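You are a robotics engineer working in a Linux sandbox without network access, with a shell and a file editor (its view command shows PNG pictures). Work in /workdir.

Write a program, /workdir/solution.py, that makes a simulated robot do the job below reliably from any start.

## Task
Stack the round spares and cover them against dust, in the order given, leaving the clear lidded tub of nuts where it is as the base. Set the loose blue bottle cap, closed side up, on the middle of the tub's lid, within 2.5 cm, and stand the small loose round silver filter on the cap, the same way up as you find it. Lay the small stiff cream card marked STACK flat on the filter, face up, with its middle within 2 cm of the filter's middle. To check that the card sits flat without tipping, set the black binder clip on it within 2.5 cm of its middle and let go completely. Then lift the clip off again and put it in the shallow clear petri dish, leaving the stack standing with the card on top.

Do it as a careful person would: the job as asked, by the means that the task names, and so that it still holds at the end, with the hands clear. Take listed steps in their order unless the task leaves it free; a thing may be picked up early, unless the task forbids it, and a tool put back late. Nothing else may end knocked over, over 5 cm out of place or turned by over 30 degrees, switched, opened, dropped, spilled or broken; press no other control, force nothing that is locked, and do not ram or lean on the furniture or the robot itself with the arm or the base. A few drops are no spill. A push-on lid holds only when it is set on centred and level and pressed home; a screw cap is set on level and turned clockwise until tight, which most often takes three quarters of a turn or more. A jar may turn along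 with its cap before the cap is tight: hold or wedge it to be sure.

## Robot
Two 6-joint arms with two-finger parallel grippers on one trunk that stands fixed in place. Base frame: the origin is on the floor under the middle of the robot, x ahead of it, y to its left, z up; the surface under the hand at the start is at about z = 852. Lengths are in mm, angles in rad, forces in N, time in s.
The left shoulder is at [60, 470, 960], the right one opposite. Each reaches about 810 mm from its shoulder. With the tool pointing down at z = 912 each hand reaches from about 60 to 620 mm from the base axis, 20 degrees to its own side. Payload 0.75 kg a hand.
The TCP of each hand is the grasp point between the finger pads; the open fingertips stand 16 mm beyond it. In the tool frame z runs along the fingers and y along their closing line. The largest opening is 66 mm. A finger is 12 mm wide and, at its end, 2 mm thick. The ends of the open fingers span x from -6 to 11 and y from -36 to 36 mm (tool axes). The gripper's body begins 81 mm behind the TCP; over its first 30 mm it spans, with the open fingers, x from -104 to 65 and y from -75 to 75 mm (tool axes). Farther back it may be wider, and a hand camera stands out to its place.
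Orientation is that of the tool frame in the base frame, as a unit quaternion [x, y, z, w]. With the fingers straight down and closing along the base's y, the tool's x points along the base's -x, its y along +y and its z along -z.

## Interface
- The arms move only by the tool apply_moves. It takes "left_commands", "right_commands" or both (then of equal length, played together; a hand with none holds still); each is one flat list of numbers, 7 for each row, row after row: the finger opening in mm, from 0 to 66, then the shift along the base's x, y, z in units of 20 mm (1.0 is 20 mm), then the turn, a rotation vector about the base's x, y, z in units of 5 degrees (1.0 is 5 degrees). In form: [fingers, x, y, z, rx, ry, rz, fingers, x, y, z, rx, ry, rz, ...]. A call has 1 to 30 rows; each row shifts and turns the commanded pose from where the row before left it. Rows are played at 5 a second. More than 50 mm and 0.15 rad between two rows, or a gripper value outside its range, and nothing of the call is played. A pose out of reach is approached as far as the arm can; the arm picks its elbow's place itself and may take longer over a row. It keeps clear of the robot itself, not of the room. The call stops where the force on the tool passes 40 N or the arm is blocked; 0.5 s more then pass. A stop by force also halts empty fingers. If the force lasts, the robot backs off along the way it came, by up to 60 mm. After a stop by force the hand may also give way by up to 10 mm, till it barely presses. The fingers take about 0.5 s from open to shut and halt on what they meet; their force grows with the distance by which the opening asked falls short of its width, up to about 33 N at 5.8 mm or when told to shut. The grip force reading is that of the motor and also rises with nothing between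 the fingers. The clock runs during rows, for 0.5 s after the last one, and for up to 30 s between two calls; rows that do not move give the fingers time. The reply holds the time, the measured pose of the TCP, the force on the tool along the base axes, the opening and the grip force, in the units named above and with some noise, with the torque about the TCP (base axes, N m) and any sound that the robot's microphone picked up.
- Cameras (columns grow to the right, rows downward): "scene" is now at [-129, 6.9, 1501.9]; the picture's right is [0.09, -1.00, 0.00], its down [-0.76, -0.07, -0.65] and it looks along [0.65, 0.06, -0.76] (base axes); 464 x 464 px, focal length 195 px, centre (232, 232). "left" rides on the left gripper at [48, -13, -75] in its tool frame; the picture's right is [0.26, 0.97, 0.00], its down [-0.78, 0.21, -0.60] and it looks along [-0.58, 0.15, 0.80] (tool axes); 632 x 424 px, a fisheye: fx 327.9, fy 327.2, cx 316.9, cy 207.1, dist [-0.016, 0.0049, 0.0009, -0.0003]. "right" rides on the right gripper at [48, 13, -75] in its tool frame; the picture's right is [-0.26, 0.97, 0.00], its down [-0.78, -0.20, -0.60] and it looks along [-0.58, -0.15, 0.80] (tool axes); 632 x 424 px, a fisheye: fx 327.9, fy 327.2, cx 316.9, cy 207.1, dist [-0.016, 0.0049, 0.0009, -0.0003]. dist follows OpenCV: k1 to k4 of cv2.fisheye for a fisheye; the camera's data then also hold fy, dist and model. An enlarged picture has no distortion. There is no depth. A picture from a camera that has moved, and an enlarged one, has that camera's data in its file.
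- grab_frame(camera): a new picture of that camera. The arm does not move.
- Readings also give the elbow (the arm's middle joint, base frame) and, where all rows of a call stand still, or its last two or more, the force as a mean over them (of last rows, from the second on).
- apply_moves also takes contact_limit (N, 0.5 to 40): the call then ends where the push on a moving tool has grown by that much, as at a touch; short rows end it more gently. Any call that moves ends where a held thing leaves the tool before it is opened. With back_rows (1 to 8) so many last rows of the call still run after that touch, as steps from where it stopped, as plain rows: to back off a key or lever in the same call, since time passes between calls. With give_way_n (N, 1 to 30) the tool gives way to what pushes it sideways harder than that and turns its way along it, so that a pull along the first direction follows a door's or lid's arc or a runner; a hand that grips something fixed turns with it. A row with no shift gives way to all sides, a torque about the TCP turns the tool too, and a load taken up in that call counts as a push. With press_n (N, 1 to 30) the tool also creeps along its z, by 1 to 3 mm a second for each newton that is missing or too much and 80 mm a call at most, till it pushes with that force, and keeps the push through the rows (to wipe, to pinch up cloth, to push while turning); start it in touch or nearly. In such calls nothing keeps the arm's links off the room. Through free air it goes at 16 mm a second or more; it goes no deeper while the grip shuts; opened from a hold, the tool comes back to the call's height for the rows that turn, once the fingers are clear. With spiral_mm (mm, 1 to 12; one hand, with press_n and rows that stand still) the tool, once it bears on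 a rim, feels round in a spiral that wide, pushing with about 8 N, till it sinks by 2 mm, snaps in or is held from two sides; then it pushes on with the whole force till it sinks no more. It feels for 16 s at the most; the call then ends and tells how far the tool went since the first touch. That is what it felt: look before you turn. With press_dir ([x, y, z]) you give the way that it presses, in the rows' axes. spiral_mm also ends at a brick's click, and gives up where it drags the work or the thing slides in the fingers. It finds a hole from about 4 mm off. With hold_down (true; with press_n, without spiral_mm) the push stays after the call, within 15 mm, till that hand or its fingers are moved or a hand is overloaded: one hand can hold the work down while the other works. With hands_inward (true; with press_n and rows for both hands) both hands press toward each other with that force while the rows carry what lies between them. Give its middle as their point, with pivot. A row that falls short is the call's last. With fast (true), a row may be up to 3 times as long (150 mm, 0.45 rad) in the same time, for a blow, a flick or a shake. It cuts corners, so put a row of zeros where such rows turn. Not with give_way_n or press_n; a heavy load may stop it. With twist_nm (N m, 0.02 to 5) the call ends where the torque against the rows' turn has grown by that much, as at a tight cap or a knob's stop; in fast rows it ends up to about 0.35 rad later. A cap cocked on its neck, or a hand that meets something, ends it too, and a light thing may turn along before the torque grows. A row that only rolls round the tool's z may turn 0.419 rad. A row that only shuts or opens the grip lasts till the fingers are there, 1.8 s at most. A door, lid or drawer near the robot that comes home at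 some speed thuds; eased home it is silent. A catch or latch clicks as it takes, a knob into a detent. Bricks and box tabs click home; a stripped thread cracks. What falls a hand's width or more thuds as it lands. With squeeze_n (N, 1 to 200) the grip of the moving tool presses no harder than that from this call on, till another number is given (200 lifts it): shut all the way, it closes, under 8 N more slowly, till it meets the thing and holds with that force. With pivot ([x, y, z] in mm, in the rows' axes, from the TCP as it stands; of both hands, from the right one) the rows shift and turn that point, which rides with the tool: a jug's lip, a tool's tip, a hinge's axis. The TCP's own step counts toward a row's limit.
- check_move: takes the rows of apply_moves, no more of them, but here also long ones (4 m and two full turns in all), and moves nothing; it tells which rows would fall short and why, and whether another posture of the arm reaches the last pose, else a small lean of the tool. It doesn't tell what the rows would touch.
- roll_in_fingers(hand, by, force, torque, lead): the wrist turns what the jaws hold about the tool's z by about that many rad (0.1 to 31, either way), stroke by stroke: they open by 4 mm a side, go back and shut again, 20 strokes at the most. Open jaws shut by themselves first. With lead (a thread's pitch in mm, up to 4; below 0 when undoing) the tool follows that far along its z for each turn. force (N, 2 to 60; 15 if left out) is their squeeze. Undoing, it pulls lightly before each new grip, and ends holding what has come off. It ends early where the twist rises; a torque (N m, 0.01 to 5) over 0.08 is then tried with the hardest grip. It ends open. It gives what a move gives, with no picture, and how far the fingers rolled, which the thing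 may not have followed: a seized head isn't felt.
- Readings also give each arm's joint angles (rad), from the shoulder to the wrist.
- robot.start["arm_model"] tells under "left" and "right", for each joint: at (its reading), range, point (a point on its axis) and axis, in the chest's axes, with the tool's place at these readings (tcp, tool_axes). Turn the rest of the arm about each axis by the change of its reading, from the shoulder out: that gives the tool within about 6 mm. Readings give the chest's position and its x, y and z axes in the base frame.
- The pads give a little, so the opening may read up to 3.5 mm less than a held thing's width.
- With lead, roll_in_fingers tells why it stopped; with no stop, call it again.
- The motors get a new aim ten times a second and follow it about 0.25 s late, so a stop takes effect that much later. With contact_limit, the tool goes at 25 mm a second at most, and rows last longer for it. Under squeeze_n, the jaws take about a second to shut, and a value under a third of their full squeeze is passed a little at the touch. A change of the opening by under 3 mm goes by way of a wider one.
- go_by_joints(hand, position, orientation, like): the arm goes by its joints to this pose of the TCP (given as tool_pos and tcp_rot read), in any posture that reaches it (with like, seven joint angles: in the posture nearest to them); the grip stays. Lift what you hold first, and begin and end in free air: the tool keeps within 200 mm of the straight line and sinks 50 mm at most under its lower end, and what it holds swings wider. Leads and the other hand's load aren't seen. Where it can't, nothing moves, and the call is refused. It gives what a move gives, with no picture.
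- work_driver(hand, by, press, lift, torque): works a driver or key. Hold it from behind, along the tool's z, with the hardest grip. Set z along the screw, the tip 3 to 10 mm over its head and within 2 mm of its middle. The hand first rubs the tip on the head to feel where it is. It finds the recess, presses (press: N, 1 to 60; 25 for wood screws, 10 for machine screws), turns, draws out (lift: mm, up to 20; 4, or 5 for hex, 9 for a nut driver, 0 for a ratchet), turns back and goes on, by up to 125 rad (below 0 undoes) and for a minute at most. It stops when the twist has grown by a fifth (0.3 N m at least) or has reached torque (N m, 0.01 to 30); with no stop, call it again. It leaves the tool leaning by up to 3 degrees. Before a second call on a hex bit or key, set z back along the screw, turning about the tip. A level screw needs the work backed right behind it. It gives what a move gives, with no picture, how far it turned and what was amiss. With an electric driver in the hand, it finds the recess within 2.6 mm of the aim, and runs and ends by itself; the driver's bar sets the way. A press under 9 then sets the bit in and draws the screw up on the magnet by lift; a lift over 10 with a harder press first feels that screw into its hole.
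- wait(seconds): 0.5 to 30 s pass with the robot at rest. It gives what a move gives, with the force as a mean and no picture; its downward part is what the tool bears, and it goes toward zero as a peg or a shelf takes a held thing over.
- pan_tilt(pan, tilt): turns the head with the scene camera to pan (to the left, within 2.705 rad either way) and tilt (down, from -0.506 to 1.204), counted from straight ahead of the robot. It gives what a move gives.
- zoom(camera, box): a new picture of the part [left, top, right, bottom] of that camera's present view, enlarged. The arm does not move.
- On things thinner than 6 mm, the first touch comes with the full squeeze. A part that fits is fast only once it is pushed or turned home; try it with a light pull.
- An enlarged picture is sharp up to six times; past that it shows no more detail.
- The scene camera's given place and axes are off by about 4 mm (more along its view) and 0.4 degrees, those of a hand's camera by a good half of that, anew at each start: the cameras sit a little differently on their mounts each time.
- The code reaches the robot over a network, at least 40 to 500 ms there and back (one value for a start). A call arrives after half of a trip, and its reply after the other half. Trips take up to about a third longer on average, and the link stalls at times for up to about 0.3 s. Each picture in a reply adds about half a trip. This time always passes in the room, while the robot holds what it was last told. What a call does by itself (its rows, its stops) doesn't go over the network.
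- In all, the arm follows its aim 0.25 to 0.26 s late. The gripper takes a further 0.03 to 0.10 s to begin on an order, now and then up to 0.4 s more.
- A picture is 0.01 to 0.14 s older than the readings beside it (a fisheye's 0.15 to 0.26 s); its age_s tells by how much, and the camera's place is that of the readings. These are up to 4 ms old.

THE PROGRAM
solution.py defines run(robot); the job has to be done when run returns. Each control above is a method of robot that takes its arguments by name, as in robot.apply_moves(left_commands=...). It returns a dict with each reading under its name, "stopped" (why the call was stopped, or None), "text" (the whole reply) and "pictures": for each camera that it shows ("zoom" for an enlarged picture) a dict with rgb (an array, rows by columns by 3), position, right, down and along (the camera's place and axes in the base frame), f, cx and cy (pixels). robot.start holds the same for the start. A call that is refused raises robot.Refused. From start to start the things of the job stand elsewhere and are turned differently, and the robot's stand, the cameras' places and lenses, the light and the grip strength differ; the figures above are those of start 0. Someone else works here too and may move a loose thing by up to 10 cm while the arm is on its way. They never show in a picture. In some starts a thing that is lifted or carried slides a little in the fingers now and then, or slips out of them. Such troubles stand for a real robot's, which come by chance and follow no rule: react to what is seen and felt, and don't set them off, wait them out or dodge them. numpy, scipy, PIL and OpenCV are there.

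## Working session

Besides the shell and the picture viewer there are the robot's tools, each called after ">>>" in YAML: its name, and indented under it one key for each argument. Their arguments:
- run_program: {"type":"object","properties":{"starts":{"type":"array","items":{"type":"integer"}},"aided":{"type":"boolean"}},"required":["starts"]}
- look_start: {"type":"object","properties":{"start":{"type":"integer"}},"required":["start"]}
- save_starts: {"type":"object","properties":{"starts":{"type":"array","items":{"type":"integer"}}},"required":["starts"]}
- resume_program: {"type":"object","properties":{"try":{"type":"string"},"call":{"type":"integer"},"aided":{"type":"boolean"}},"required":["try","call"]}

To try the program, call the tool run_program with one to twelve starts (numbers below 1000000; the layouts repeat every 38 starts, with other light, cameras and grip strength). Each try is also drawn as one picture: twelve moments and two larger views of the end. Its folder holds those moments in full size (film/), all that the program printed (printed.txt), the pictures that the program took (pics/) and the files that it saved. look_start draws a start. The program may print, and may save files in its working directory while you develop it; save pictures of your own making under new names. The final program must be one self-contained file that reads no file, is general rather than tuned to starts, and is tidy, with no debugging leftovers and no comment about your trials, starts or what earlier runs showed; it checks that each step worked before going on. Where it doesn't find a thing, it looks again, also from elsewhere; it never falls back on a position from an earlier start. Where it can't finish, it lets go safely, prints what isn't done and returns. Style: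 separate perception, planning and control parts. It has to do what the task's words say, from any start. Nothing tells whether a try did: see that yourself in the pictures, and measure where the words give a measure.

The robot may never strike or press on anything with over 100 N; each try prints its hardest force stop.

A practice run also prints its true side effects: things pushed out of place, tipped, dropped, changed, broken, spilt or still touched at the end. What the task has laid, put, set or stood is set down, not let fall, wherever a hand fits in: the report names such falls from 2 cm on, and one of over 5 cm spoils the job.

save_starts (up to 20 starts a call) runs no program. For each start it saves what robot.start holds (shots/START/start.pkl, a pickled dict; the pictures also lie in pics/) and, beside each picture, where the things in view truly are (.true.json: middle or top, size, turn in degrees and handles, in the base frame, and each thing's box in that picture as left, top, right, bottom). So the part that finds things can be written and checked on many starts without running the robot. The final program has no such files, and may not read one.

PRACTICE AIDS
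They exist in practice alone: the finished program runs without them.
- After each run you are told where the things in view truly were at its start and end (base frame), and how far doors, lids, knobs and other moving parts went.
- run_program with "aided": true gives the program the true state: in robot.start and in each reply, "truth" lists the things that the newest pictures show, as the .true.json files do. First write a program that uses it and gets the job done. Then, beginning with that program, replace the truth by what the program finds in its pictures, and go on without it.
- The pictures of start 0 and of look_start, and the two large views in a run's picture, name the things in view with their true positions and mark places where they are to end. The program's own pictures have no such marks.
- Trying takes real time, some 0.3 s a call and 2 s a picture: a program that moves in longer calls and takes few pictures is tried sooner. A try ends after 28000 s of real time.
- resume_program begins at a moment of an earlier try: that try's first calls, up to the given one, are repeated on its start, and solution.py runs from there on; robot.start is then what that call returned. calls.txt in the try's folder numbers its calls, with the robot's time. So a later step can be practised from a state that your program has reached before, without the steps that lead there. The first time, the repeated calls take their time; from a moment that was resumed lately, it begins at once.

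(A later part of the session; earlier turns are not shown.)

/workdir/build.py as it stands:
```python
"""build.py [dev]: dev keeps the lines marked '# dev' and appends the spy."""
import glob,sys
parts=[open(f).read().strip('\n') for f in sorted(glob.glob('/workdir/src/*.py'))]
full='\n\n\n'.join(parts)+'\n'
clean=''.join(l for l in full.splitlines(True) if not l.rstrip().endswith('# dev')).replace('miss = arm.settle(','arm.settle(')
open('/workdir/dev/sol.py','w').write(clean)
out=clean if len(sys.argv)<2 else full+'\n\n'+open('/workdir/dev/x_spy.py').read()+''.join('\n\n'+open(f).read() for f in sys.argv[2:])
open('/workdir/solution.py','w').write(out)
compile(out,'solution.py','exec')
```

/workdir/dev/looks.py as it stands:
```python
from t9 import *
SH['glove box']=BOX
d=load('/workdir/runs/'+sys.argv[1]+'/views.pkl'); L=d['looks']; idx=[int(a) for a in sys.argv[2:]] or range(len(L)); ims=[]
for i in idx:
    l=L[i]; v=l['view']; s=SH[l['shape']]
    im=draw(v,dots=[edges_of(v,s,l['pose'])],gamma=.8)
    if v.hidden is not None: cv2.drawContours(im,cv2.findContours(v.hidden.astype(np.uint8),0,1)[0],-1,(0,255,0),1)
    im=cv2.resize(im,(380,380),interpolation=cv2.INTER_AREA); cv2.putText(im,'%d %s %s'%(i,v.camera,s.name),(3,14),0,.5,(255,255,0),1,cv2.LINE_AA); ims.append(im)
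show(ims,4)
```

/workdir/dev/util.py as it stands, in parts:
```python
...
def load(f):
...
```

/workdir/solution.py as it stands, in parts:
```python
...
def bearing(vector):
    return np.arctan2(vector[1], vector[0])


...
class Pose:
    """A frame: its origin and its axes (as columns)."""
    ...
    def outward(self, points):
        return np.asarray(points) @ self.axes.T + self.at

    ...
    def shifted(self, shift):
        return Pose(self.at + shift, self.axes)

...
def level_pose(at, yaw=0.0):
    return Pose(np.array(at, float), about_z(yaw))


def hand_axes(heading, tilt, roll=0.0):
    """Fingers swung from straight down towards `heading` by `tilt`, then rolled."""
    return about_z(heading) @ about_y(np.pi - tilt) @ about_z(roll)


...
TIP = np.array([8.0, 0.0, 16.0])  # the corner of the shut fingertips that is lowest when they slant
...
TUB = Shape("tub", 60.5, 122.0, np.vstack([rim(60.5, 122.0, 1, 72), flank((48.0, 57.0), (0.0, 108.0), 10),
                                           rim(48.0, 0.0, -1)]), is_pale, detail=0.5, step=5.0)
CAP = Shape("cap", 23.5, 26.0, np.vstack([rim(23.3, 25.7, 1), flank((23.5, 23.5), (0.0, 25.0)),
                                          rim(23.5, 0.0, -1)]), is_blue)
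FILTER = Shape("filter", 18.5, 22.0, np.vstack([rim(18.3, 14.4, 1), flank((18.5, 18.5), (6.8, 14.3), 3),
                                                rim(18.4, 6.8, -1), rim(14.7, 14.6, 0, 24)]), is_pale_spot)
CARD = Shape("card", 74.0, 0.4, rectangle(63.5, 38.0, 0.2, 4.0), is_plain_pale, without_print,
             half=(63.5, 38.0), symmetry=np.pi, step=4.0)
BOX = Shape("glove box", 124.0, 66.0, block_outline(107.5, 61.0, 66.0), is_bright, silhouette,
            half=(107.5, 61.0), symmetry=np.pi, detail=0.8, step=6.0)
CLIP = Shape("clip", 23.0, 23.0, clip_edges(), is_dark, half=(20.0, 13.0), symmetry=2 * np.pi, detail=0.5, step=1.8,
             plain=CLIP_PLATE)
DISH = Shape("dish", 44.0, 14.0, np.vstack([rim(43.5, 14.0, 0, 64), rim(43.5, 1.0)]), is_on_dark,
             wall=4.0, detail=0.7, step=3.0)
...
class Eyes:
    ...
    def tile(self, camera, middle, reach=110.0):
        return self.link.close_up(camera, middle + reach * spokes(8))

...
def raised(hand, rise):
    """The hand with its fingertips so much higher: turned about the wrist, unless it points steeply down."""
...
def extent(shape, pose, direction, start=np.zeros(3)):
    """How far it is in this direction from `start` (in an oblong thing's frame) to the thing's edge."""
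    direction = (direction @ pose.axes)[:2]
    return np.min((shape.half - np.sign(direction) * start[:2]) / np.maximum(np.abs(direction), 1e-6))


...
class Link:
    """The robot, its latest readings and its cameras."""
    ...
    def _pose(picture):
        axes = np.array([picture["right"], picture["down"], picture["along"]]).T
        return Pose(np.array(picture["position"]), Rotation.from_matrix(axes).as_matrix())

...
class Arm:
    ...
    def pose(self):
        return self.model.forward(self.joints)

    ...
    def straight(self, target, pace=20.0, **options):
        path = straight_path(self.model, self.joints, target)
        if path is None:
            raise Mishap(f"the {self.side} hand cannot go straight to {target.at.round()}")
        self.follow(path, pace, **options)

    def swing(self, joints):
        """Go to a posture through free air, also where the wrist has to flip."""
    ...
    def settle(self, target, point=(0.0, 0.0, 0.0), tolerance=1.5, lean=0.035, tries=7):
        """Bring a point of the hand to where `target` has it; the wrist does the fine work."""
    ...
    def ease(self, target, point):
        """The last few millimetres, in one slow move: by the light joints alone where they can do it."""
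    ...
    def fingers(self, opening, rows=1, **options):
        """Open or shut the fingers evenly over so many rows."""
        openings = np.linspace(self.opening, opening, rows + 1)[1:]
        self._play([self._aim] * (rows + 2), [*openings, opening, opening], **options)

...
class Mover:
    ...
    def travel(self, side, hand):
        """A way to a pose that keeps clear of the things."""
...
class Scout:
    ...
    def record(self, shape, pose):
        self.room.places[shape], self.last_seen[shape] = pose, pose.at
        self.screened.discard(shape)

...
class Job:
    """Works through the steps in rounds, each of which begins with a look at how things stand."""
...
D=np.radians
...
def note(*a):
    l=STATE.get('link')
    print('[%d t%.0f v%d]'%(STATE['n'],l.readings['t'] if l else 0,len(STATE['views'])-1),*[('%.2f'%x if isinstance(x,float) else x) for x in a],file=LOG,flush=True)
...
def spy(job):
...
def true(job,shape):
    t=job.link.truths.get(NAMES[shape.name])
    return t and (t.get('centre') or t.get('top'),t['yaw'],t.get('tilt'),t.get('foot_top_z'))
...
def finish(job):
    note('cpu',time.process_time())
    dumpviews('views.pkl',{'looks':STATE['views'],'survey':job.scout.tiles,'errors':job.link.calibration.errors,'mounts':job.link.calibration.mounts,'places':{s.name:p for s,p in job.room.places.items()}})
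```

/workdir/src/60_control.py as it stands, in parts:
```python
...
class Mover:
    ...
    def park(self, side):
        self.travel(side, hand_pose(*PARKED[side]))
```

View /workdir/runs/016_start5/film.png

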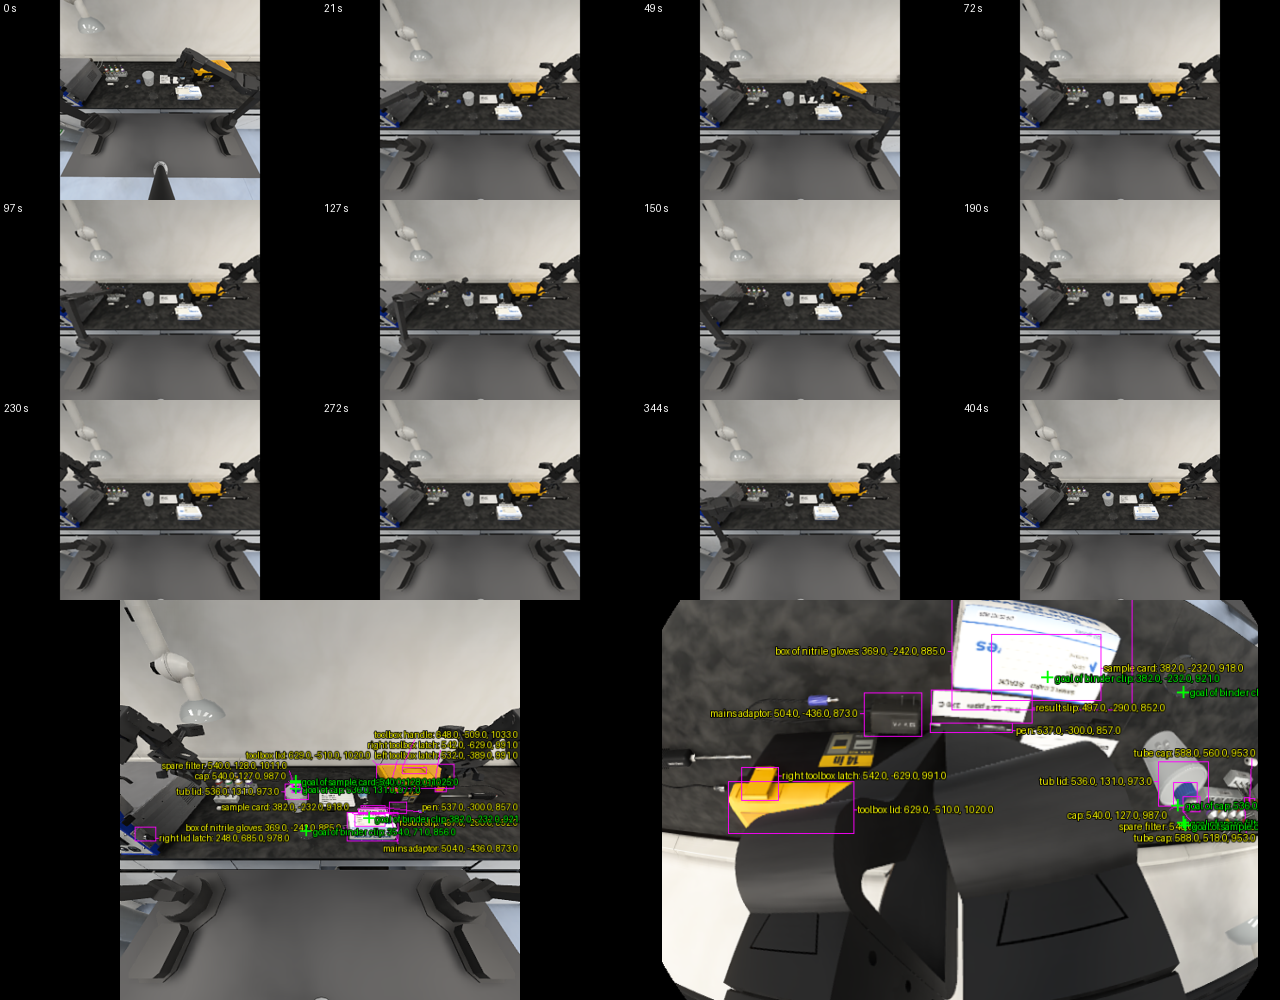

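```bash
cd /workdir/dev && ls -t | head -70 | tr '\n' ' '; grep -l -i "slide\|stroke\|drag" *.py ../runs/*/solution.py | tr '\n' ' '; python3 looks.py 016_start5 24 28 30 33 34 36 37 40; sed -n 100,156p ../runs/016_start5/calls.txt | tr '\n' ';'
```

```text
t14.py t15.py t33.py sol.py x_spy.py t34.py t31.py t32.py t30.py looks.py t29.py t28.py t27.py t26.py t25.py t24.py t23.py x5.py t22.py x4.py t21.py t20.py t19.py t18.py t17.py x3.py t16.py t13.py t11.py t12.py t10.py t9.py x_common.py x1.py t8.py util.py t7.py t6.py t5.py x2.py t4.py t3.py fit2.py t2.py __pycache__ base.py fr.py fit.py reg2.py reg.py t1.py err1.py err0.py sol.py ../runs/012_start0/solution.py ../runs/012_start1/solution.py ../runs/012_start12/solution.py ../runs/012_start2/solution.py ../runs/012_start21/solution.py ../runs/012_start53/solution.py ../runs/012_start7/solution.py ../runs/012_start9/solution.py ../runs/013_start1/solution.py ../runs/013_start12/solution.py ../runs/013_start53/solution.py ../runs/013_start9/solution.py ../runs/014_start0/solution.py ../runs/014_start1/solution.py ../runs/014_start12/solution.py ../runs/014_start2/solution.py ../runs/014_start21/solution.py ../runs/014_start53/solution.py ../runs/014_start7/solution.py ../runs/014_start9/solution.py ../runs/015_start1/solution.py ../runs/015_start10/solution.py ../runs/015_start13/solution.py ../runs/015_start19/solution.py ../runs/015_start2/solution.py ../runs/015_start20/solution.py ../runs/015_start25/solution.py ../runs/015_start27/solution.py ../runs/015_start29/solution.py ../runs/015_start3/solution.py ../runs/015_start33/solution.py ../runs/015_start6/solution.py ../runs/016_start11/solution.py ../runs/016_start13/solution.py ../runs/016_start14/solution.py ../runs/016_start16/solution.py ../runs/016_start17/solution.py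 ../runs/016_start2/solution.py ../runs/016_start21/solution.py ../runs/016_start27/solution.py ../runs/016_start4/solution.py ../runs/016_start5/solution.py ../runs/016_start7/solution.py ../runs/016_start8/solution.py 100 193.3 s zoom;101 197.6 s apply_moves;102 203.4 s apply_moves;103 208.5 s apply_moves;104 208.6 s zoom;105 208.9 s zoom;106 209.3 s zoom;107 215.0 s apply_moves;108 220.1 s apply_moves;109 220.2 s zoom;110 220.5 s zoom;111 221.2 s zoom;112 221.4 s zoom;113 221.6 s zoom;114 221.8 s zoom;115 222.0 s zoom;116 222.3 s zoom;117 222.5 s zoom;118 222.7 s zoom;119 222.9 s zoom;120 224.3 s zoom;121 224.6 s zoom;122 229.9 s apply_moves;123 235.3 s apply_moves;124 238.6 s apply_moves;125 239.8 s apply_moves;126 244.1 s apply_moves;127 248.3 s apply_moves;128 252.6 s apply_moves;129 257.6 s apply_moves;130 262.7 s apply_moves;131 267.6 s apply_moves;132 267.8 s zoom;133 268.1 s zoom;134 268.7 s zoom;135 268.9 s zoom;136 269.1 s zoom;137 269.3 s zoom;138 269.5 s zoom;139 269.8 s zoom;140 270.0 s zoom;141 270.2 s zoom;142 270.4 s zoom;143 271.9 s zoom;144 272.2 s zoom;145 276.1 s apply_moves;146 281.0 s apply_moves;147 285.0 s apply_moves;148 290.3 s apply_moves;149 296.5 s apply_moves;150 301.0 s apply_moves;151 305.4 s apply_moves;152 310.4 s apply_moves;153 310.5 s zoom;154 310.8 s zoom;155 311.5 s zoom;156 313.1 s zoom;
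```

View /workdir/view/a.png

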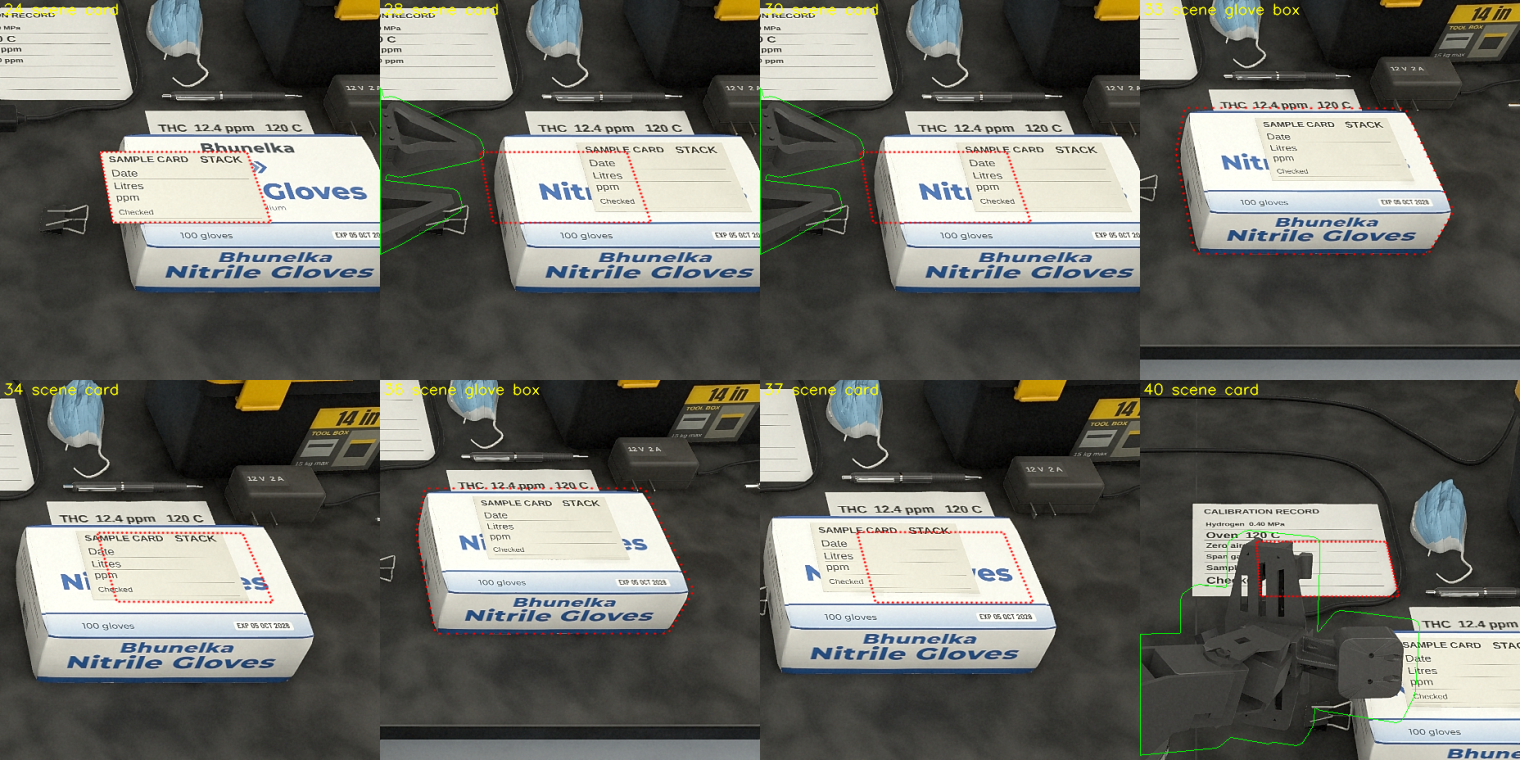

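```bash
cd /workdir/dev && cat x5.py x4.py | head -80; grep -n "def stroke" -A22 ../src_012/*.py | head -70; cat x_common.py | head -40
```

```text
EXTRA=[((330,120,1090),(-55,65,90)),((350,0,1060),(-65,72,90)),((370,-90,1040),(-70,72,90)),((380,-120,1030),(-80,70,90)),
       ((450,230,1090),(-35,72,90)),((500,170,1095),(-35,85,90)),((440,130,1090),(-45,85,90)),
       ((560,150,1085),(-33,50,0)),((450,30,1000),(-50,47,0)),((380,150,960),(-45,45,0)),((440,280,960),(-25,40,0)),((330,200,960),(-45,10,0))]
def run(robot):
    job=Job(robot); spy(job); link=job.link
    raw=[]; pic=link.picture
    def p(c):
        v=pic(c); raw.append(v); return v
    link.picture=p
    try:
        job.survey()
        for shape in (TUB, CAP, FILTER, CARD, BOX): job.locate(shape)
        n=len(raw)
        for pose in EXTRA:
            try:
                job.travel('left',hand_pose(*pose)); link.picture('left'); note(pose,job.arms['left'].joints)
            except Trouble as t: note(pose,t)
        job.park('left')
    except Trouble as t: print(t)
    dumpviews('cal.pkl',{'raw':raw,'n':n,'survey':job.views,'errors':job.calibration.errors,'mounts':job.calibration.mounts,'truth':link.truths})
def run(robot):
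    job=Job(robot); spy(job)
    try: job.work()
    except Trouble as t: print('TROUBLE',t); note('TROUBLE',t)
    finally: finish(job)
import pickle, time
np.set_printoptions(suppress=True,linewidth=200,precision=2)
D=np.radians
def truth(link,name):
    for t in link.truths.values():
        if t['name']==name: return t
def spy(link):
    link.truths={t['name']:t for t in link.robot.start.get('truth') or []}
    call=link.call
    def c(*a,**k):
        r=call(*a,**k)
        for t in r.get('truth') or []: link.truths[t['name']]=t
        return r
    link.call=c
def dumpviews(name,obj):
    def conv(o):
        if isinstance(o,View): return {'__view':1,**{k:conv(v) for k,v in o.__dict__.items()}}
        if isinstance(o,Pose): return {'__pose':1,'at':o.at,'axes':o.axes}
        if isinstance(o,(list,tuple)): return [conv(x) for x in o]
        if isinstance(o,dict): return {k:conv(v) for k,v in o.items()}
        return o
    pickle.dump(conv(obj),open(name,'wb'))
CAL={'left':[((350,270,1090),-35,0,0),((330,330,1060),-10,15,45),((400,180,1070),-65,20,-40),((500,300,1080),-25,30,0),((420,40,1100),-35,45,60),((380,60,1090),-80,35,-50),((300,200,1060),-50,5,0)],
     'right':[((320,-170,1090),50,0,0),((340,-80,1070),65,15,40),((330,-130,1060),25,20,-45),((460,-230,1110),25,5,0),((420,-60,1090),50,35,0),((330,-20,1080),70,25,-60)]}
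def prepare(robot):
    link=Link(robot); spy(link); arms={s:Arm(link,s) for s in SIDES}; cal=link.calibration
    L,R=arms['left'],arms['right']
    p=L.pose
    if p.at[1]>480:
        L.straight(p.shifted([-15,0,0])); L.straight(Pose(np.array([p.at[0]-15,560,min(p.at[2],1170)]),p.axes),30); L.straight(Pose(np.array([215,400,1170.]),hand_axes(D(-10),0)),30)
    park={s:NOMINAL[s].postures(Pose(np.array([280,-NOMINAL[s].mirror*380.,1220]),hand_axes(NOMINAL[s].mirror*D(22),D(15))))[0] for s in SIDES}
    for s in SIDES: arms[s].swing(park[s])
    link.call('pan_tilt',pan=0.0,tilt=0.75)
    sc=link.picture('scene')
    tiles=[link.enlarged('scene',sc.project([x,y,BENCH_Z]),39) for x,ys in((360,(420,220,20,-180,-380)),(610,(420,180,-60,-300))) for y in ys]
    cal.set_map(tiles); views=[]
    for s in SIDES:
        n=0
        for at,h,t,r in CAL[s]:
            a=arms[s]; a.follow([a.model.nearest_posture(Pose(np.array(at,float),hand_axes(D(h),D(t),D(r))),a.joints)],40)
```

```bash
cd /workdir && for f in runs/01[2-6]*/log.txt; do if grep -q "card is not where\|pressed\|slide" $f; then echo == $f; grep "card is not where\|pressed\|dragged\|slide\|TRUE mishap ('card\|search card" $f | sed 's/np.float64//g' | cut -c1-170 | head -20; fi; done; echo; grep -l "is not where" runs/01[2-6]*/printed.txt | while read f; do echo $f $(grep "is not where" $f | sort | uniq | tr '\n' ' '); done
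```

```text
== runs/012_start1/log.txt
[44 t80 v-1] search card scene [((0.65), [421.0, -256.0, 918.0]), ((0.45), [581.0, -76.0, 918.0]), ((0.42), [652.0, -81.0, 852.0])]
[120 t247 v32] TRUE mishap ('card', ([410.0, -252.0, 971.0], -90.0, 14, [954.0, 988.0])) ('filter', ([623.0, 63.0, 1011.0], -79.0, 0, [1000.0, 1022.0]))
[122 t255 v32] search card scene [((0.47), [421.0, -278.0, 918.0]), ((0.46), [652.0, -81.0, 852.0]), ((0.45), [421.0, -364.0, 918.0])]
[131 t255 v32] search card scene [((0.45), [581.0, -77.0, 918.0]), ((0.43), [479.0, -276.0, 852.0]), ((0.42), [652.0, -81.0, 852.0])]
[137 t272 v32] search card right [((0.19), [231.0, -8.0, 852.0]), ((0.16), [227.0, -59.0, 918.0]), ((0.14), [231.0, -38.0, 852.0])]
[143 t280 v32] search card right [((0.45), [456.0, -263.0, 852.0]), ((0.39), [633.0, -194.0, 918.0]), ((0.34), [674.0, -215.0, 852.0])]
[149 t291 v32] search card right [((0.41), [627.0, -107.0, 852.0]), ((0.38), [580.0, -125.0, 918.0]), ((0.38), [652.0, -81.0, 852.0])]
[155 t300 v32] search card left [((0.13), [231.0, 43.0, 852.0]), ((0.11), [231.0, 32.0, 852.0]), ((0.09), [231.0, 54.0, 852.0])]
[161 t309 v32] search card left [((0.21), [652.0, 55.0, 852.0]), ((0.19), [632.0, 36.0, 852.0]), ((0.18), [579.0, 71.0, 918.0])]
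[167 t316 v32] search card left []
[173 t335 v34] pressed [-0.34 -0.95  1.6 ] [-0.02 27.23  0.  ]
[174 t338 v34] dragged [ 4.14 18.55  1.71]
[179 t352 v35] search card scene [((0.53), [510.0, -393.0, 852.0]), ((0.44), [448.0, -348.0, 918.0]), ((0.44), [613.0, -102.0, 918.0])]
== runs/012_start7/log.txt
[44 t70 v-1] search card scene [((0.68), [468.0, -257.0, 918.0]), ((0.6), [393.0, -258.0, 918.0]), ((0.43), [597.0, -167.0, 918.0])]
[159 t280 v36] MISHAP the card is not where it was
[160 t280 v37] TRUE mishap ('card', ([486.0, -350.0, 918.0], -90.0, 0, [918.0, 918.0])) ('filter', ([616.0, 86.0, 1011.0], 62.0, 0, [1000.0, 1022.0]))
[163 t287 v38] search card scene [((0.65), [484.0, -352.0, 918.0]), ((0.43), [747.0, -109.0, 852.0]), ((0.43), [527.0, -278.0, 852.0])]
[169 t306 v40] pressed [ 0.46 -2.19  0.51] [  0.02 100.85   0.  ]
[170 t312 v40] dragged [ 3.77 93.64  1.28]
[175 t327 v41] search card scene [((0.61), [485.0, -327.0, 918.0]), ((0.47), [721.0, -84.0, 852.0]), ((0.46), [700.0, -84.0, 852.0])]
[181 t346 v43] pressed [-4.26  2.07  1.37] [-0.24 74.99  0.  ]
[182 t351 v43] dragged [-5.38 75.88  2.4 ]
[187 t365 v44] search card scene [((0.63), [484.0, -310.0, 918.0]), ((0.46), [484.0, -277.0, 918.0]), ((0.43), [556.0, -301.0, 852.0])]
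[193 t383 v46] pressed [-3.   -1.32  1.39] [-0.2 57.9  0. ]
[194 t387 v46] dragged [-4.29 55.1   2.28]
[199 t400 v47] search card scene [((0.66), [484.0, -297.0, 918.0]), ((0.47), [557.0, -301.0, 852.0]), ((0.46), [484.0, -277.0, 918.0])]
[205 t418 v49] pressed [-2.43  1.33  1.61] [-0.25 45.14  0.  ]
[206 t421 v49] dragged [-3.32 46.12  2.32]
[211 t435 v50] search card scene [((0.64), [484.0, -289.0, 918.0]), ((0.47), [700.0, -84.0, 852.0]), ((0.46), [722.0, -84.0, 852.0])]
[217 t453 v52] pressed [-2.48  0.93  1.41] [-0.2  36.98  0.  ]
[218 t456 v52] dragged [-3.05 36.11  2.24]
[223 t469 v53] search card scene [((0.46), [556.0, -301.0, 852.0]), ((0.45), [700.0, -84.0, 852.0]), ((0.45), [722.0, -84.0, 852.0])]
[232 t469 v53] search card scene [((0.6), [392.0, -256.0, 918.0]), ((0.58), [483.0, -280.0, 918.0]), ((0.43), [700.0, -84.0, 852.0])]
== runs/016_start5/log.txt
[44 t72 v-1] search card scene [((0.7), [370.0, -208.0, 918.0]), ((0.46), [534.0, -33.0, 918.0]), ((0.44), [568.0, -58.0, 918.0])]
[105 t208 v29] MISHAP the card is not where it was
[106 t208 v30] TRUE mishap ('card', ([381.0, -290.0, 918.0], -90.0, 0, [918.0, 918.0])) ('filter', ([540.0, 128.0, 1011.0], 3.0, 0, [1000.0, 1022.0]))
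[110 t220 v31] search card scene [((0.51), [372.0, -293.0, 918.0]), ((0.41), [526.0, -121.0, 918.0]), ((0.4), [387.0, -293.0, 918.0])]
[119 t220 v31] search card scene [((0.69), [381.0, -293.0, 918.0]), ((0.51), [368.0, -293.0, 918.0]), ((0.46), [392.0, -293.0, 918.0])]
[121 t220 v33] slide [((4.0), array([-0., 89.,  0.])), ((inf), array([-53.,  -0.,   0.])), ((inf), array([  0., -51.,   0.])), ((inf), array([35.,  0.,  0.]))]
[126 t244 v33] pressed [ 0.44 -1.58  3.77] [ -0.2  113.85   0.  ]
[128 t253 v33] dragged [  3.93 105.36   4.44]
[133 t268 v34] search card scene [((0.5), [372.0, -274.0, 918.0]), ((0.49), [383.0, -274.0, 918.0]), ((0.42), [568.0, -156.0, 918.0])]
[142 t268 v34] search card scene [((0.54), [371.0, -274.0, 918.0]), ((0.51), [383.0, -274.0, 918.0]), ((0.45), [387.0, -274.0, 918.0])]
[144 t268 v36] slide [((3.8), array([-0., 70.,  0.])), ((6.6), array([-43.,  -0.,   0.])), ((inf), array([  0., -70.,   0.])), ((inf), array([45.,  0.,  0.]))]
[148 t290 v36] pressed [-1.32  0.61  3.06] [-0.27 95.3   0.  ]
[149 t296 v36] dragged [-1.8  92.78  2.57]
[154 t310 v37] search card scene [((0.53), [509.0, -121.0, 918.0]), ((0.52), [569.0, -121.0, 918.0]), ((0.51), [387.0, -235.0, 918.0])]
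[171 t344 v45] TRUE mishap ('card', ([382.0, -232.0, 918.0], -91.0, 0, [918.0, 918.0])) ('filter', ([540.0, 128.0, 1011.0], 3.0, 0, [1000.0, 1022.0]))
[173 t352 v45] search card scene [((0.45), [535.0, -33.0, 918.0]), ((0.41), [542.0, -33.0, 918.0]), ((0.36), [543.0, -33.0, 918.0])]
[182 t352 v45] search card scene [((0.51), [387.0, -235.0, 918.0]), ((0.48), [371.0, -235.0, 918.0]), ((0.43), [568.0, -121.0, 918.0])]
[188 t363 v45] search card left [((0.12), [341.0, 103.0, 918.0]), ((0.09), [340.0, 80.0, 918.0]), ((0.09), [340.0, 80.0, 918.0])]
[194 t373 v45] search card right [((0.27), [539.0, -86.0, 918.0]), ((0.25), [565.0, -60.0, 918.0]), ((0.21), [580.0, -104.0, 918.0])]
[200 t382 v45] search card left [((0.13), [612.0, 37.0, 918.0]), ((0.12), [509.0, 127.0, 918.0]), ((0.1), [541.0, 153.0, 918.0])]

runs/012_start12/printed.txt the filter is not where it was; trying again
runs/012_start53/printed.txt the clip is not where it was; trying again
runs/012_start7/printed.txt the card is not where it was; trying again
runs/014_start53/printed.txt the filter is not where it was; trying again
runs/015_start1/printed.txt the filter is not where it was; trying again
runs/015_start2/printed.txt the filter is not where it was; trying again
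runs/016_start11/printed.txt the clip is not where it was; trying again
runs/016_start21/printed.txt the filter is not where it was; trying again
runs/016_start5/printed.txt the card is not where it was; trying again
```

```bash
cd /workdir/dev && cat > mkres.py <<'E'
from t9 import *
d=load('/workdir/runs/'+sys.argv[1]+'/views.pkl')
open('x_state.py','w').write('ERRORS=%r\nPLACES=%r\n'%(d['errors'].tolist(),{k:(p.at.tolist(),float(p.yaw)) for k,p in d['places'].items()})+'''
def resumed(robot):
    pics={c:robot.grab_frame(camera=c)['pictures'][c] for c in ('scene','left','right')}
    start=dict(robot.wait(seconds=0.5)); start['pictures']=pics
    class R:
        def __getattr__(self,n): return start if n=='start' else getattr(robot,n)
    job=Job(R()); spy(job); c=job.link.calibration; c.errors=np.array(ERRORS); c.scene_pose=Link._pose(pics['scene'])
    for s in (TUB,CAP,FILTER,CARD,BOX,CLIP,DISH):
        if s.name in PLACES: job.scout.record(s,level_pose(*PLACES[s.name]))
    for a in job.mover.arms.values(): a.swing(a.joints)
    return job
def tp(job,s):
    job.scout.eyes.tile('scene',np.array([400,-250,900.]),200)
    t=true(job,s); return level_pose([t[0][0],t[0][1],918 if s is CARD else 852],D(t[1]))
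''')
E
python3 mkres.py 016_start5; cat > x6.py <<'E'
def push(job,side,d,length,tilt,depth,opening=50.,roll=.2,hs=1):
    arm=job.mover.arms[side]; card=tp(job,CARD); box=tp(job,BOX); job.room.places[CARD]=card; job.room.places[BOX]=box
    start=card.at-(extent(CARD,card,d)+7)*d
    heading=bearing(d)-hs*np.pi/2
    for r in (roll,-roll):
        axes=hand_axes(heading,tilt,r); s=-np.sign(axes[:,1]@d); tip=TIP+[0,s*opening/2,0]
        if s*axes[2,1]<=0: break
    hand=Pose(start-axes@tip,axes)
    arm.fingers(opening)
    job.mover.travel(side,raised(hand,30.)); arm.settle(raised(hand,9.),tip,2.5)
    arm.ease(raised(hand,-depth),tip)
    note('pressed',arm.pose.outward(tip)-start,job.link.readings[side+'_force'])
    job.scout.eyes.tile('scene',start,60)
    for k in range(2):
        arm.straight(arm.pose.shifted(length/2*d),5.)
        c=tp(job,CARD); note('pushed',arm.pose.outward(tip)-start,'card',c.at-card.at,np.degrees(c.yaw-card.yaw),'box',tp(job,BOX).at-box.at,job.link.readings[side+'_force'])
    arm.ease(raised(arm.pose,30.),tip)
def run(robot):
    job=resumed(robot)
    try:
        Y=np.array([0,1.,0])
        push(job,'right',Y,50,D(42),3.)
        push(job,'right',Y,40,D(42),1.,opening=0.,roll=0.)
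    finally: finish(job); print(open('log.txt').read())
E
cd .. && python3 build.py dev dev/x_state.py dev/x6.py 2>&1; sed -i 's/for f in sys.argv\[2:\]/for f in sys.argv[2:]/' build.py; tail -3 solution.py
```

```text
        push(job,'right',Y,50,D(42),3.)
        push(job,'right',Y,40,D(42),1.,opening=0.,roll=0.)
    finally: finish(job); print(open('log.txt').read())
```

>>> resume_program:
  try: "016_start5"
  call: 121
  aided: true

```text
start 5: the program ran to its end; ended at 290 s after 37 calls; force stops 0; side effects: none; picture: runs/017_start5/film.png
truly, at the start (base frame, mm): cap middle [550.0, 250.0, 865.0], turned -90.0 degrees; tub lid middle [540.0, 127.0, 973.0], turned 172.0 degrees; spare filter middle [478.0, 366.0, 863.0], turned 3.0 degrees; sample card middle [370.0, -205.0, 918.0], turned -90.0 degrees; binder clip middle [381.0, -114.0, 858.0], turned -11.0 degrees; weighing dish top [354.0, 71.0, 856.0], turned -173.0 degrees; read key middle [243.0, 805.0, 1128.0], slid to -0.0 (shut 0.0, open 2.0); span key middle [244.0, 842.0, 1128.0], slid to -0.0 (shut 0.0, open 2.0); pump button middle [224.0, 747.0, 1042.0], slid to -0.0 (shut 0.0, open 2.0); right lid latch middle [248.0, 685.0, 978.0], turned to 90.0 degrees (shut 0.0, open 90.0); printer flap middle [223.0, 795.0, 985.0], turned to 0.0 degrees (shut 0.0, open 80.0); analyser lid middle [280.0, 932.0, 1181.0], turned to 183.5 degrees (shut 0.0, open 184.0); clip jaw middle [381.0, -113.0, 864.0], turned to -0.0 degrees (shut 0.0, open 35.0); box of nitrile gloves middle [370.0, -270.0, 885.0], turned -90.0 degrees; power button middle [225.0, 813.0, 914.0], slid to -0.0 (shut 0.0, open 2.0); petri dish middle [354.0, 71.0, 859.0], turned -173.0 degrees
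truly, at the end (base frame, mm): cap middle [540.0, 127.0, 987.0], turned -79.0 degrees; tub lid middle [536.0, 131.0, 973.0], turned 171.0 degrees; spare filter middle [540.0, 128.0, 1011.0], turned 3.0 degrees; sample card middle [383.0, -227.0, 918.0], turned -90.0 degrees; binder clip middle [381.0, -114.0, 858.0], turned -11.0 degrees; weighing dish top [354.0, 71.0, 856.0], turned -173.0 degrees; box of nitrile gloves middle [371.0, -255.0, 885.0], turned -89.0 degrees; result slip middle [497.0, -290.0, 852.0], its own corners [[472.0, -210.0, 852.0], [472.0, -370.0, 852.0], [522.0, -370.0, 853.0], [522.0, -210.0, 852.0]], 100% lying open; left toolbox latch middle [532.0, -389.0, 991.0], turned to -0.0 degrees (shut 0.0, open 100.0); pen middle [537.0, -300.0, 857.0], turned -90.0 degrees; mains adaptor middle [504.0, -436.0, 873.0], turned -90.0 degrees; clip jaw middle [381.0, -113.0, 864.0], turned to -0.0 degrees (shut 0.0, open 35.0); crumpled face mask middle [651.0, -265.0, 873.0]; mains connector middle [504.0, -61.0, 860.0], turned 0.0 degrees; adaptor connector middle [490.0, -555.0, 860.0], turned -90.0 degrees; calibration record middle [612.0, -97.0, 852.0], its own corners [[538.0, 8.0, 852.0], [538.0, -202.0, 852.0], [686.0, -202.0, 852.0], [686.0, 8.0, 853.0]], 100% lying open
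truly, parts that move: read key slides from 0 (shut) to 2 (open) mm: -0 at the start, -0 to -0 on the way, -0 at the end; span key slides from 0 (shut) to 2 (open) mm: -0 at the start, -0 to -0 on the way, -0 at the end; pump button slides from 0 (shut) to 2 (open) mm: -0 at the start, -0 to -0 on the way, -0 at the end; right lid latch turns from 0 (shut) to 90 (open) degrees: 90 at the start, 90 to 90 on the way, 90 at the end; printer flap turns from 0 (shut) to 80 (open) degrees: 0 at the start, 0 to 0 on the way, 0 at the end; analyser lid turns from 0 (shut) to 184 (open) degrees: 183.5 at the start, 183.5 to 183.5 on the way, 183.5 at the end; clip jaw turns from 0 (shut) to 35 (open) degrees: -0 at the start, -0 to -0 on the way, -0 at the end; power button slides from 0 (shut) to 2 (open) mm: -0 at the start, -0 to -0 on the way, -0 at the end
[9 t247 v-1] pressed [ 1.89 -1.9   4.3 ] [4.1, -0.2, 5.1]
[13 t250 v-1] pushed [ 2.74 21.13  4.47] card [ 0. 17.  0.] 0.00 box [-1.  6.  0.] [-9.0, -12.3, 7.0]
[16 t252 v-1] pushed [ 1.68 47.39  4.54] card [ 0. 23.  0.] 0.00 box [-1.  6.  0.] [-6.2, -11.3, 3.8]
[24 t275 v-1] pressed [1.95 1.64 4.26] [3.9, 0.2, 2.8]
[28 t277 v-1] pushed [ 2.91 20.65  4.38] card [ 1. 20.  0.] 0.00 box [1. 4. 0.] [-6.9, -10.1, 5.5]
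[31 t280 v-1] pushed [ 4.01 40.8   4.13] card [ 2. 40.  0.] 0.00 box [2. 9. 0.] [-7.9, -10.4, 5.5]
[33 t290 v-1] cpu 1.40
```

```bash
cd /workdir/dev && cat > x6.py <<'E'
def push(job,side,d,length,tilt,step,off=90,gap=10,n=3):
    arm=job.mover.arms[side]; card=tp(job,CARD); box=tp(job,BOX); job.room.places[CARD]=card; job.room.places[BOX]=box
    start=card.at-(extent(CARD,card,d)+gap)*d
    axes=hand_axes(bearing(d)-D(off),tilt); tip=TIP
    hand=Pose(start-axes@tip,axes)
    arm.fingers(0.,squeeze_n=20.)
    job.mover.travel(side,raised(hand,30.)); arm.settle(raised(hand,10.),tip,2.5)
    zs=[]
    for k in range(12):
        z=arm.pose.outward(tip)[2]; arm.ease(raised(arm.pose,-step),tip); zs.append(arm.pose.outward(tip)[2]-start[2])
        if z-arm.pose.outward(tip)[2]<.4*step: break
    note('pressed',side,off,step,arm.pose.outward(tip)-start,np.array(zs))
    for k in range(n):
        arm.straight(arm.pose.shifted(length/n*d),5.)
        c=tp(job,CARD); note('   pushed',arm.pose.outward(tip)-start,'card',c.at-card.at,np.degrees(c.yaw-card.yaw),'box',tp(job,BOX).at-box.at)
    arm.ease(raised(arm.pose,30.),tip)
def run(robot):
    job=resumed(robot)
    try:
        Y=np.array([0,1.,0])
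        push(job,'right',Y,75,D(42),2.)
        job.mover.park('right')
        push(job,'right',Y,0.1,D(42),2.,n=1)
        push(job,'right',-Y,60,D(42),2.,off=-120,gap=-30,n=2)
        push(job,'right',Y,50,D(42),2.,off=55,n=1)
    finally: finish(job); print(open('log.txt').read())
E
cd .. && python3 build.py dev dev/x_state.py dev/x6.py
```

```text
(no output)
```

>>> resume_program:
  try: "016_start5"
  call: 121
  aided: true

```text
start 5: the program crashed; ended at 310 s after 47 calls; force stops 0; side effects: none; picture: runs/018_start5/film.png
truly, at the start (base frame, mm): cap middle [550.0, 250.0, 865.0], turned -90.0 degrees; tub lid middle [540.0, 127.0, 973.0], turned 172.0 degrees; spare filter middle [478.0, 366.0, 863.0], turned 3.0 degrees; sample card middle [370.0, -205.0, 918.0], turned -90.0 degrees; binder clip middle [381.0, -114.0, 858.0], turned -11.0 degrees; weighing dish top [354.0, 71.0, 856.0], turned -173.0 degrees; read key middle [243.0, 805.0, 1128.0], slid to -0.0 (shut 0.0, open 2.0); span key middle [244.0, 842.0, 1128.0], slid to -0.0 (shut 0.0, open 2.0); pump button middle [224.0, 747.0, 1042.0], slid to -0.0 (shut 0.0, open 2.0); right lid latch middle [248.0, 685.0, 978.0], turned to 90.0 degrees (shut 0.0, open 90.0); printer flap middle [223.0, 795.0, 985.0], turned to 0.0 degrees (shut 0.0, open 80.0); analyser lid middle [280.0, 932.0, 1181.0], turned to 183.5 degrees (shut 0.0, open 184.0); clip jaw middle [381.0, -113.0, 864.0], turned to -0.0 degrees (shut 0.0, open 35.0); box of nitrile gloves middle [370.0, -270.0, 885.0], turned -90.0 degrees; power button middle [225.0, 813.0, 914.0], slid to -0.0 (shut 0.0, open 2.0); petri dish middle [354.0, 71.0, 859.0], turned -173.0 degrees
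truly, at the end (base frame, mm): cap middle [540.0, 127.0, 987.0], turned -79.0 degrees; tub lid middle [536.0, 131.0, 973.0], turned 171.0 degrees; spare filter middle [540.0, 128.0, 1011.0], turned 3.0 degrees; sample card middle [382.0, -276.0, 918.0], turned -90.0 degrees; binder clip middle [381.0, -114.0, 858.0], turned -11.0 degrees; weighing dish top [354.0, 71.0, 856.0], turned -173.0 degrees; box of nitrile gloves middle [370.0, -269.0, 885.0], turned -90.0 degrees; left toolbox latch middle [532.0, -389.0, 991.0], turned to -0.0 degrees (shut 0.0, open 100.0); result slip middle [497.0, -290.0, 852.0], its own corners [[472.0, -210.0, 852.0], [472.0, -370.0, 852.0], [522.0, -370.0, 853.0], [522.0, -210.0, 852.0]], 100% lying open; mains adaptor middle [504.0, -436.0, 873.0], turned -90.0 degrees; pen middle [537.0, -300.0, 857.0], turned -90.0 degrees; clip jaw middle [381.0, -113.0, 864.0], turned to -0.0 degrees (shut 0.0, open 35.0); adaptor connector middle [490.0, -555.0, 860.0], turned -90.0 degrees; crumpled face mask middle [651.0, -265.0, 873.0]; toolbox middle [626.0, -510.0, 922.0], turned -88.0 degrees; toolbox lid middle [629.0, -510.0, 1020.0], turned to -0.0 degrees (shut 0.0, open 105.0)
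truly, parts that move: read key slides from 0 (shut) to 2 (open) mm: -0 at the start, -0 to -0 on the way, -0 at the end; span key slides from 0 (shut) to 2 (open) mm: -0 at the start, -0 to -0 on the way, -0 at the end; pump button slides from 0 (shut) to 2 (open) mm: -0 at the start, -0 to -0 on the way, -0 at the end; right lid latch turns from 0 (shut) to 90 (open) degrees: 90 at the start, 90 to 90 on the way, 90 at the end; printer flap turns from 0 (shut) to 80 (open) degrees: 0 at the start, 0 to 0 on the way, 0 at the end; analyser lid turns from 0 (shut) to 184 (open) degrees: 183.5 at the start, 183.5 to 183.5 on the way, 183.5 at the end; clip jaw turns from 0 (shut) to 35 (open) degrees: -0 at the start, -0 to -0 on the way, -0 at the end; power button slides from 0 (shut) to 2 (open) mm: -0 at the start, -0 to -0 on the way, -0 at the end
[13 t252 v-1] pressed right 90 2.00 [ 4.77 -2.2   5.02] [8.23 6.78 5.47 5.02]
[16 t255 v-1]    pushed [ 4.67 21.13  5.95] card [ 0. 12.  0.] 0.00 box [0. 1. 0.]
[19 t258 v-1]    pushed [ 5.12 46.75  5.57] card [ 0. 12.  0.] 0.00 box [0. 1. 0.]
[22 t261 v-1]    pushed [ 4.87 72.24  5.05] card [ 1. 14.  0.] 0.00 box [0. 1. 0.]
[35 t296 v-1] pressed right 90 2.00 [3.41 2.41 4.91] [9.53 7.99 5.67 4.8  4.91]
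[38 t297 v-1]    pushed [2.94 2.82 4.68] card [0. 0. 0.] 0.00 box [0. 0. 0.]
[43 t310 v-1] cpu 1.87

Traceback (most recent call last):
  File "solution.py", line 2143, in run
    push(job,'right',-Y,60,D(42),2.,off=-120,gap=-30,n=2)
    ~~~~^^^^^^^^^^^^^^^^^^^^^^^^^^^^^^^^^^^^^^^^^^^^^^^^^
  File "solution.py", line 2126, in push
    job.mover.travel(side,raised(hand,30.)); arm.settle(raised(hand,10.),tip,2.5)
    ~~~~~~~~~~~~~~~~^^^^^^^^^^^^^^^^^^^^^^^
  File "solution.py", line 1572, in travel
    raise Mishap(f"{hand.at.round()} is out of the {side} hand's reach")
<run_path>.Mishap: [ 401. -231.  965.] is out of the right hand's reach
```

```bash
cd /workdir/dev && cat > x6.py <<'E'
def push(job,side,sg,length,tilt,extra,pace,off=90,gap=9,step=2.):
    d=sg*np.array([0,1.,0])
    arm=job.mover.arms[side]; card=tp(job,CARD); box=tp(job,BOX); job.room.places[CARD]=card; job.room.places[BOX]=box
    start=card.at-(extent(CARD,card,d)+gap)*d
    axes=hand_axes(np.pi/2-D(off),D(tilt)); tip=TIP
    hand=Pose(start-axes@tip,axes)
    arm.fingers(0.,squeeze_n=20.)
    job.mover.travel(side,raised(hand,30.)); arm.settle(raised(hand,10.),tip,2.5)
    zs=[]
    for k in range(12):
        z=arm.pose.outward(tip)[2]; arm.ease(raised(arm.pose,-step),tip); zs.append(arm.pose.outward(tip)[2]-start[2])
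        if z-arm.pose.outward(tip)[2]<.4*step: break
    if extra: arm.ease(raised(arm.pose,-extra),tip)
    p0=arm.pose.outward(tip)
    arm.straight(arm.pose.shifted(length*d),pace)
    c=tp(job,CARD); note('tilt',tilt,'extra',extra,'pace',pace,'at',p0-start,'went',arm.pose.outward(tip)-p0,'card',c.at-card.at,np.degrees(c.yaw-card.yaw),'box',tp(job,BOX).at-box.at,'rel',(c.at-box.at)[1])
    arm.ease(raised(arm.pose,30.),tip)
    return (c.at-box.at)[1]
def run(robot):
    job=resumed(robot)
    try:
        sg=1
        for tilt,extra,pace in [(42,0,1.5),(42,2,1.5),(42,2,3),(42,2,6),(42,4,2),(42,1,1),(35,2,2),(50,2,2),(42,0,1.),(42,2,1.5)]:
            rel=push(job,'right',sg,45,tilt,extra,pace)
            sg=1 if rel<=2 else -1
    finally: finish(job); print(open('log.txt').read())
E
cd .. && python3 build.py dev dev/x_state.py dev/x6.py
```

```text
(no output)
```

>>> resume_program:
  try: "016_start5"
  call: 121
  aided: true

```text
start 5: the program ran to its end; ended at 608 s after 181 calls; force stops 0; side effects: gloves was pushed out of place; picture: runs/019_start5/film.png
truly, at the start (base frame, mm): cap middle [550.0, 250.0, 865.0], turned -90.0 degrees; tub lid middle [540.0, 127.0, 973.0], turned 172.0 degrees; spare filter middle [478.0, 366.0, 863.0], turned 3.0 degrees; sample card middle [370.0, -205.0, 918.0], turned -90.0 degrees; binder clip middle [381.0, -114.0, 858.0], turned -11.0 degrees; weighing dish top [354.0, 71.0, 856.0], turned -173.0 degrees; read key middle [243.0, 805.0, 1128.0], slid to -0.0 (shut 0.0, open 2.0); span key middle [244.0, 842.0, 1128.0], slid to -0.0 (shut 0.0, open 2.0); pump button middle [224.0, 747.0, 1042.0], slid to -0.0 (shut 0.0, open 2.0); right lid latch middle [248.0, 685.0, 978.0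], turned to 90.0 degrees (shut 0.0, open 90.0); printer flap middle [223.0, 795.0, 985.0], turned to 0.0 degrees (shut 0.0, open 80.0); analyser lid middle [280.0, 932.0, 1181.0], turned to 183.5 degrees (shut 0.0, open 184.0); clip jaw middle [381.0, -113.0, 864.0], turned to -0.0 degrees (shut 0.0, open 35.0); box of nitrile gloves middle [370.0, -270.0, 885.0], turned -90.0 degrees; power button middle [225.0, 813.0, 914.0], slid to -0.0 (shut 0.0, open 2.0); petri dish middle [354.0, 71.0, 859.0], turned -173.0 degrees
truly, at the end (base frame, mm): cap middle [540.0, 127.0, 987.0], turned -79.0 degrees; tub lid middle [536.0, 131.0, 973.0], turned 171.0 degrees; spare filter middle [540.0, 128.0, 1011.0], turned 3.0 degrees; sample card middle [414.0, -286.0, 918.0], turned -70.0 degrees; binder clip middle [381.0, -114.0, 858.0], turned -11.0 degrees; weighing dish top [354.0, 71.0, 856.0], turned -173.0 degrees; box of nitrile gloves middle [388.0, -334.0, 885.0], turned -81.0 degrees; clip jaw middle [381.0, -113.0, 864.0], turned to -0.0 degrees (shut 0.0, open 35.0); result slip middle [497.0, -290.0, 852.0], its own corners [[472.0, -210.0, 852.0], [472.0, -370.0, 852.0], [522.0, -370.0, 853.0], [522.0, -210.0, 852.0]], 100% lying open; pen middle [537.0, -300.0, 857.0], turned -90.0 degrees; mains connector middle [504.0, -61.0, 860.0], turned 0.0 degrees; left toolbox latch middle [532.0, -389.0, 991.0], turned to -0.0 degrees (shut 0.0, open 100.0); mains adaptor middle [504.0, -436.0, 873.0], turned -90.0 degrees; calibration record middle [612.0, -97.0, 852.0], its own corners [[538.0, 8.0, 852.0], [538.0, -202.0, 852.0], [686.0, -202.0, 852.0], [686.0, 8.0, 853.0]], 100% lying open; crumpled face mask middle [651.0, -265.0, 873.0]; petri dish middle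 [354.0, 71.0, 859.0], turned -173.0 degrees
truly, parts that move: read key slides from 0 (shut) to 2 (open) mm: -0 at the start, -0 to -0 on the way, -0 at the end; span key slides from 0 (shut) to 2 (open) mm: -0 at the start, -0 to -0 on the way, -0 at the end; pump button slides from 0 (shut) to 2 (open) mm: -0 at the start, -0 to -0 on the way, -0 at the end; right lid latch turns from 0 (shut) to 90 (open) degrees: 90 at the start, 90 to 90 on the way, 90 at the end; printer flap turns from 0 (shut) to 80 (open) degrees: 0 at the start, 0 to 0 on the way, 0 at the end; analyser lid turns from 0 (shut) to 184 (open) degrees: 183.5 at the start, 183.5 to 183.5 on the way, 183.5 at the end; clip jaw turns from 0 (shut) to 35 (open) degrees: -0 at the start, -0 to -0 on the way, -0 at the end; power button slides from 0 (shut) to 2 (open) mm: -0 at the start, -0 to -0 on the way, -0 at the end
[14 t259 v-1] tilt 42 extra 0 pace 1.50 at [6.8  0.66 4.96] went [ 1.83 42.53 -0.55] card [ 0. 41.  0.] 2.00 box [1. 3. 0.] rel 21.00
[30 t295 v-1] tilt 42 extra 2 pace 1.50 at [0.38 3.23 2.8 ] went [ -1.45 -40.33   0.9 ] card [  1. -25.   0.] 0.00 box [ 0. -3.  0.] rel -6.00
[43 t323 v-1] tilt 42 extra 2 pace 3 at [7.66 1.91 7.14] went [-1.93 44.31 -2.12] card [1. 3. 0.] 0.00 box [0. 0. 0.] rel -1.00
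[57 t350 v-1] tilt 42 extra 2 pace 6 at [ 3.97 -0.25  4.56] went [ 0.91 41.65 -0.2 ] card [ 0. 38.  0.] 1.00 box [ 2. 11.  0.] rel 37.00
[75 t386 v-1] tilt 42 extra 4 pace 2 at [0.75 3.35 2.93] went [ -2.43 -42.44   0.69] card [  2. -27.   0.] 0.00 box [ 0. -2.  0.] rel 0.00
[90 t423 v-1] tilt 42 extra 1 pace 1 at [5.38 0.02 4.84] went [-1.26 40.91 -0.89] card [-2. 38.  0.] 0.00 box [1. 3. 0.] rel 40.00
[114 t471 v-1] tilt 35 extra 2 pace 2 at [-24.45   4.81 -20.45] went [ -0.27 -45.25  -1.04] card [  3. -41.   0.] 5.00 box [  7. -45.   0.] rel -3.00
[128 t499 v-1] tilt 50 extra 2 pace 2 at [3.49 3.48 4.53] went [ 0.04 46.37 -0.03] card [-5. 46.  0.] -2.00 box [0. 1. 0.] rel 88.00
[151 t549 v-1] tilt 42 extra 0 pace 1.00 at [-27.8   -0.54 -23.08] went [ -2.29 -46.45  -0.81] card [ 20. -28.   0.] 19.00 box [ 0. -1.  0.] rel 59.00
[175 t598 v-1] tilt 42 extra 2 pace 1.50 at [-27.48  -3.53 -19.6 ] went [ -1.86 -41.43   1.32] card [  1. -28.   0.] 1.00 box [  4. -26.   0.] rel 27.00
[177 t608 v-1] cpu 5.20
```

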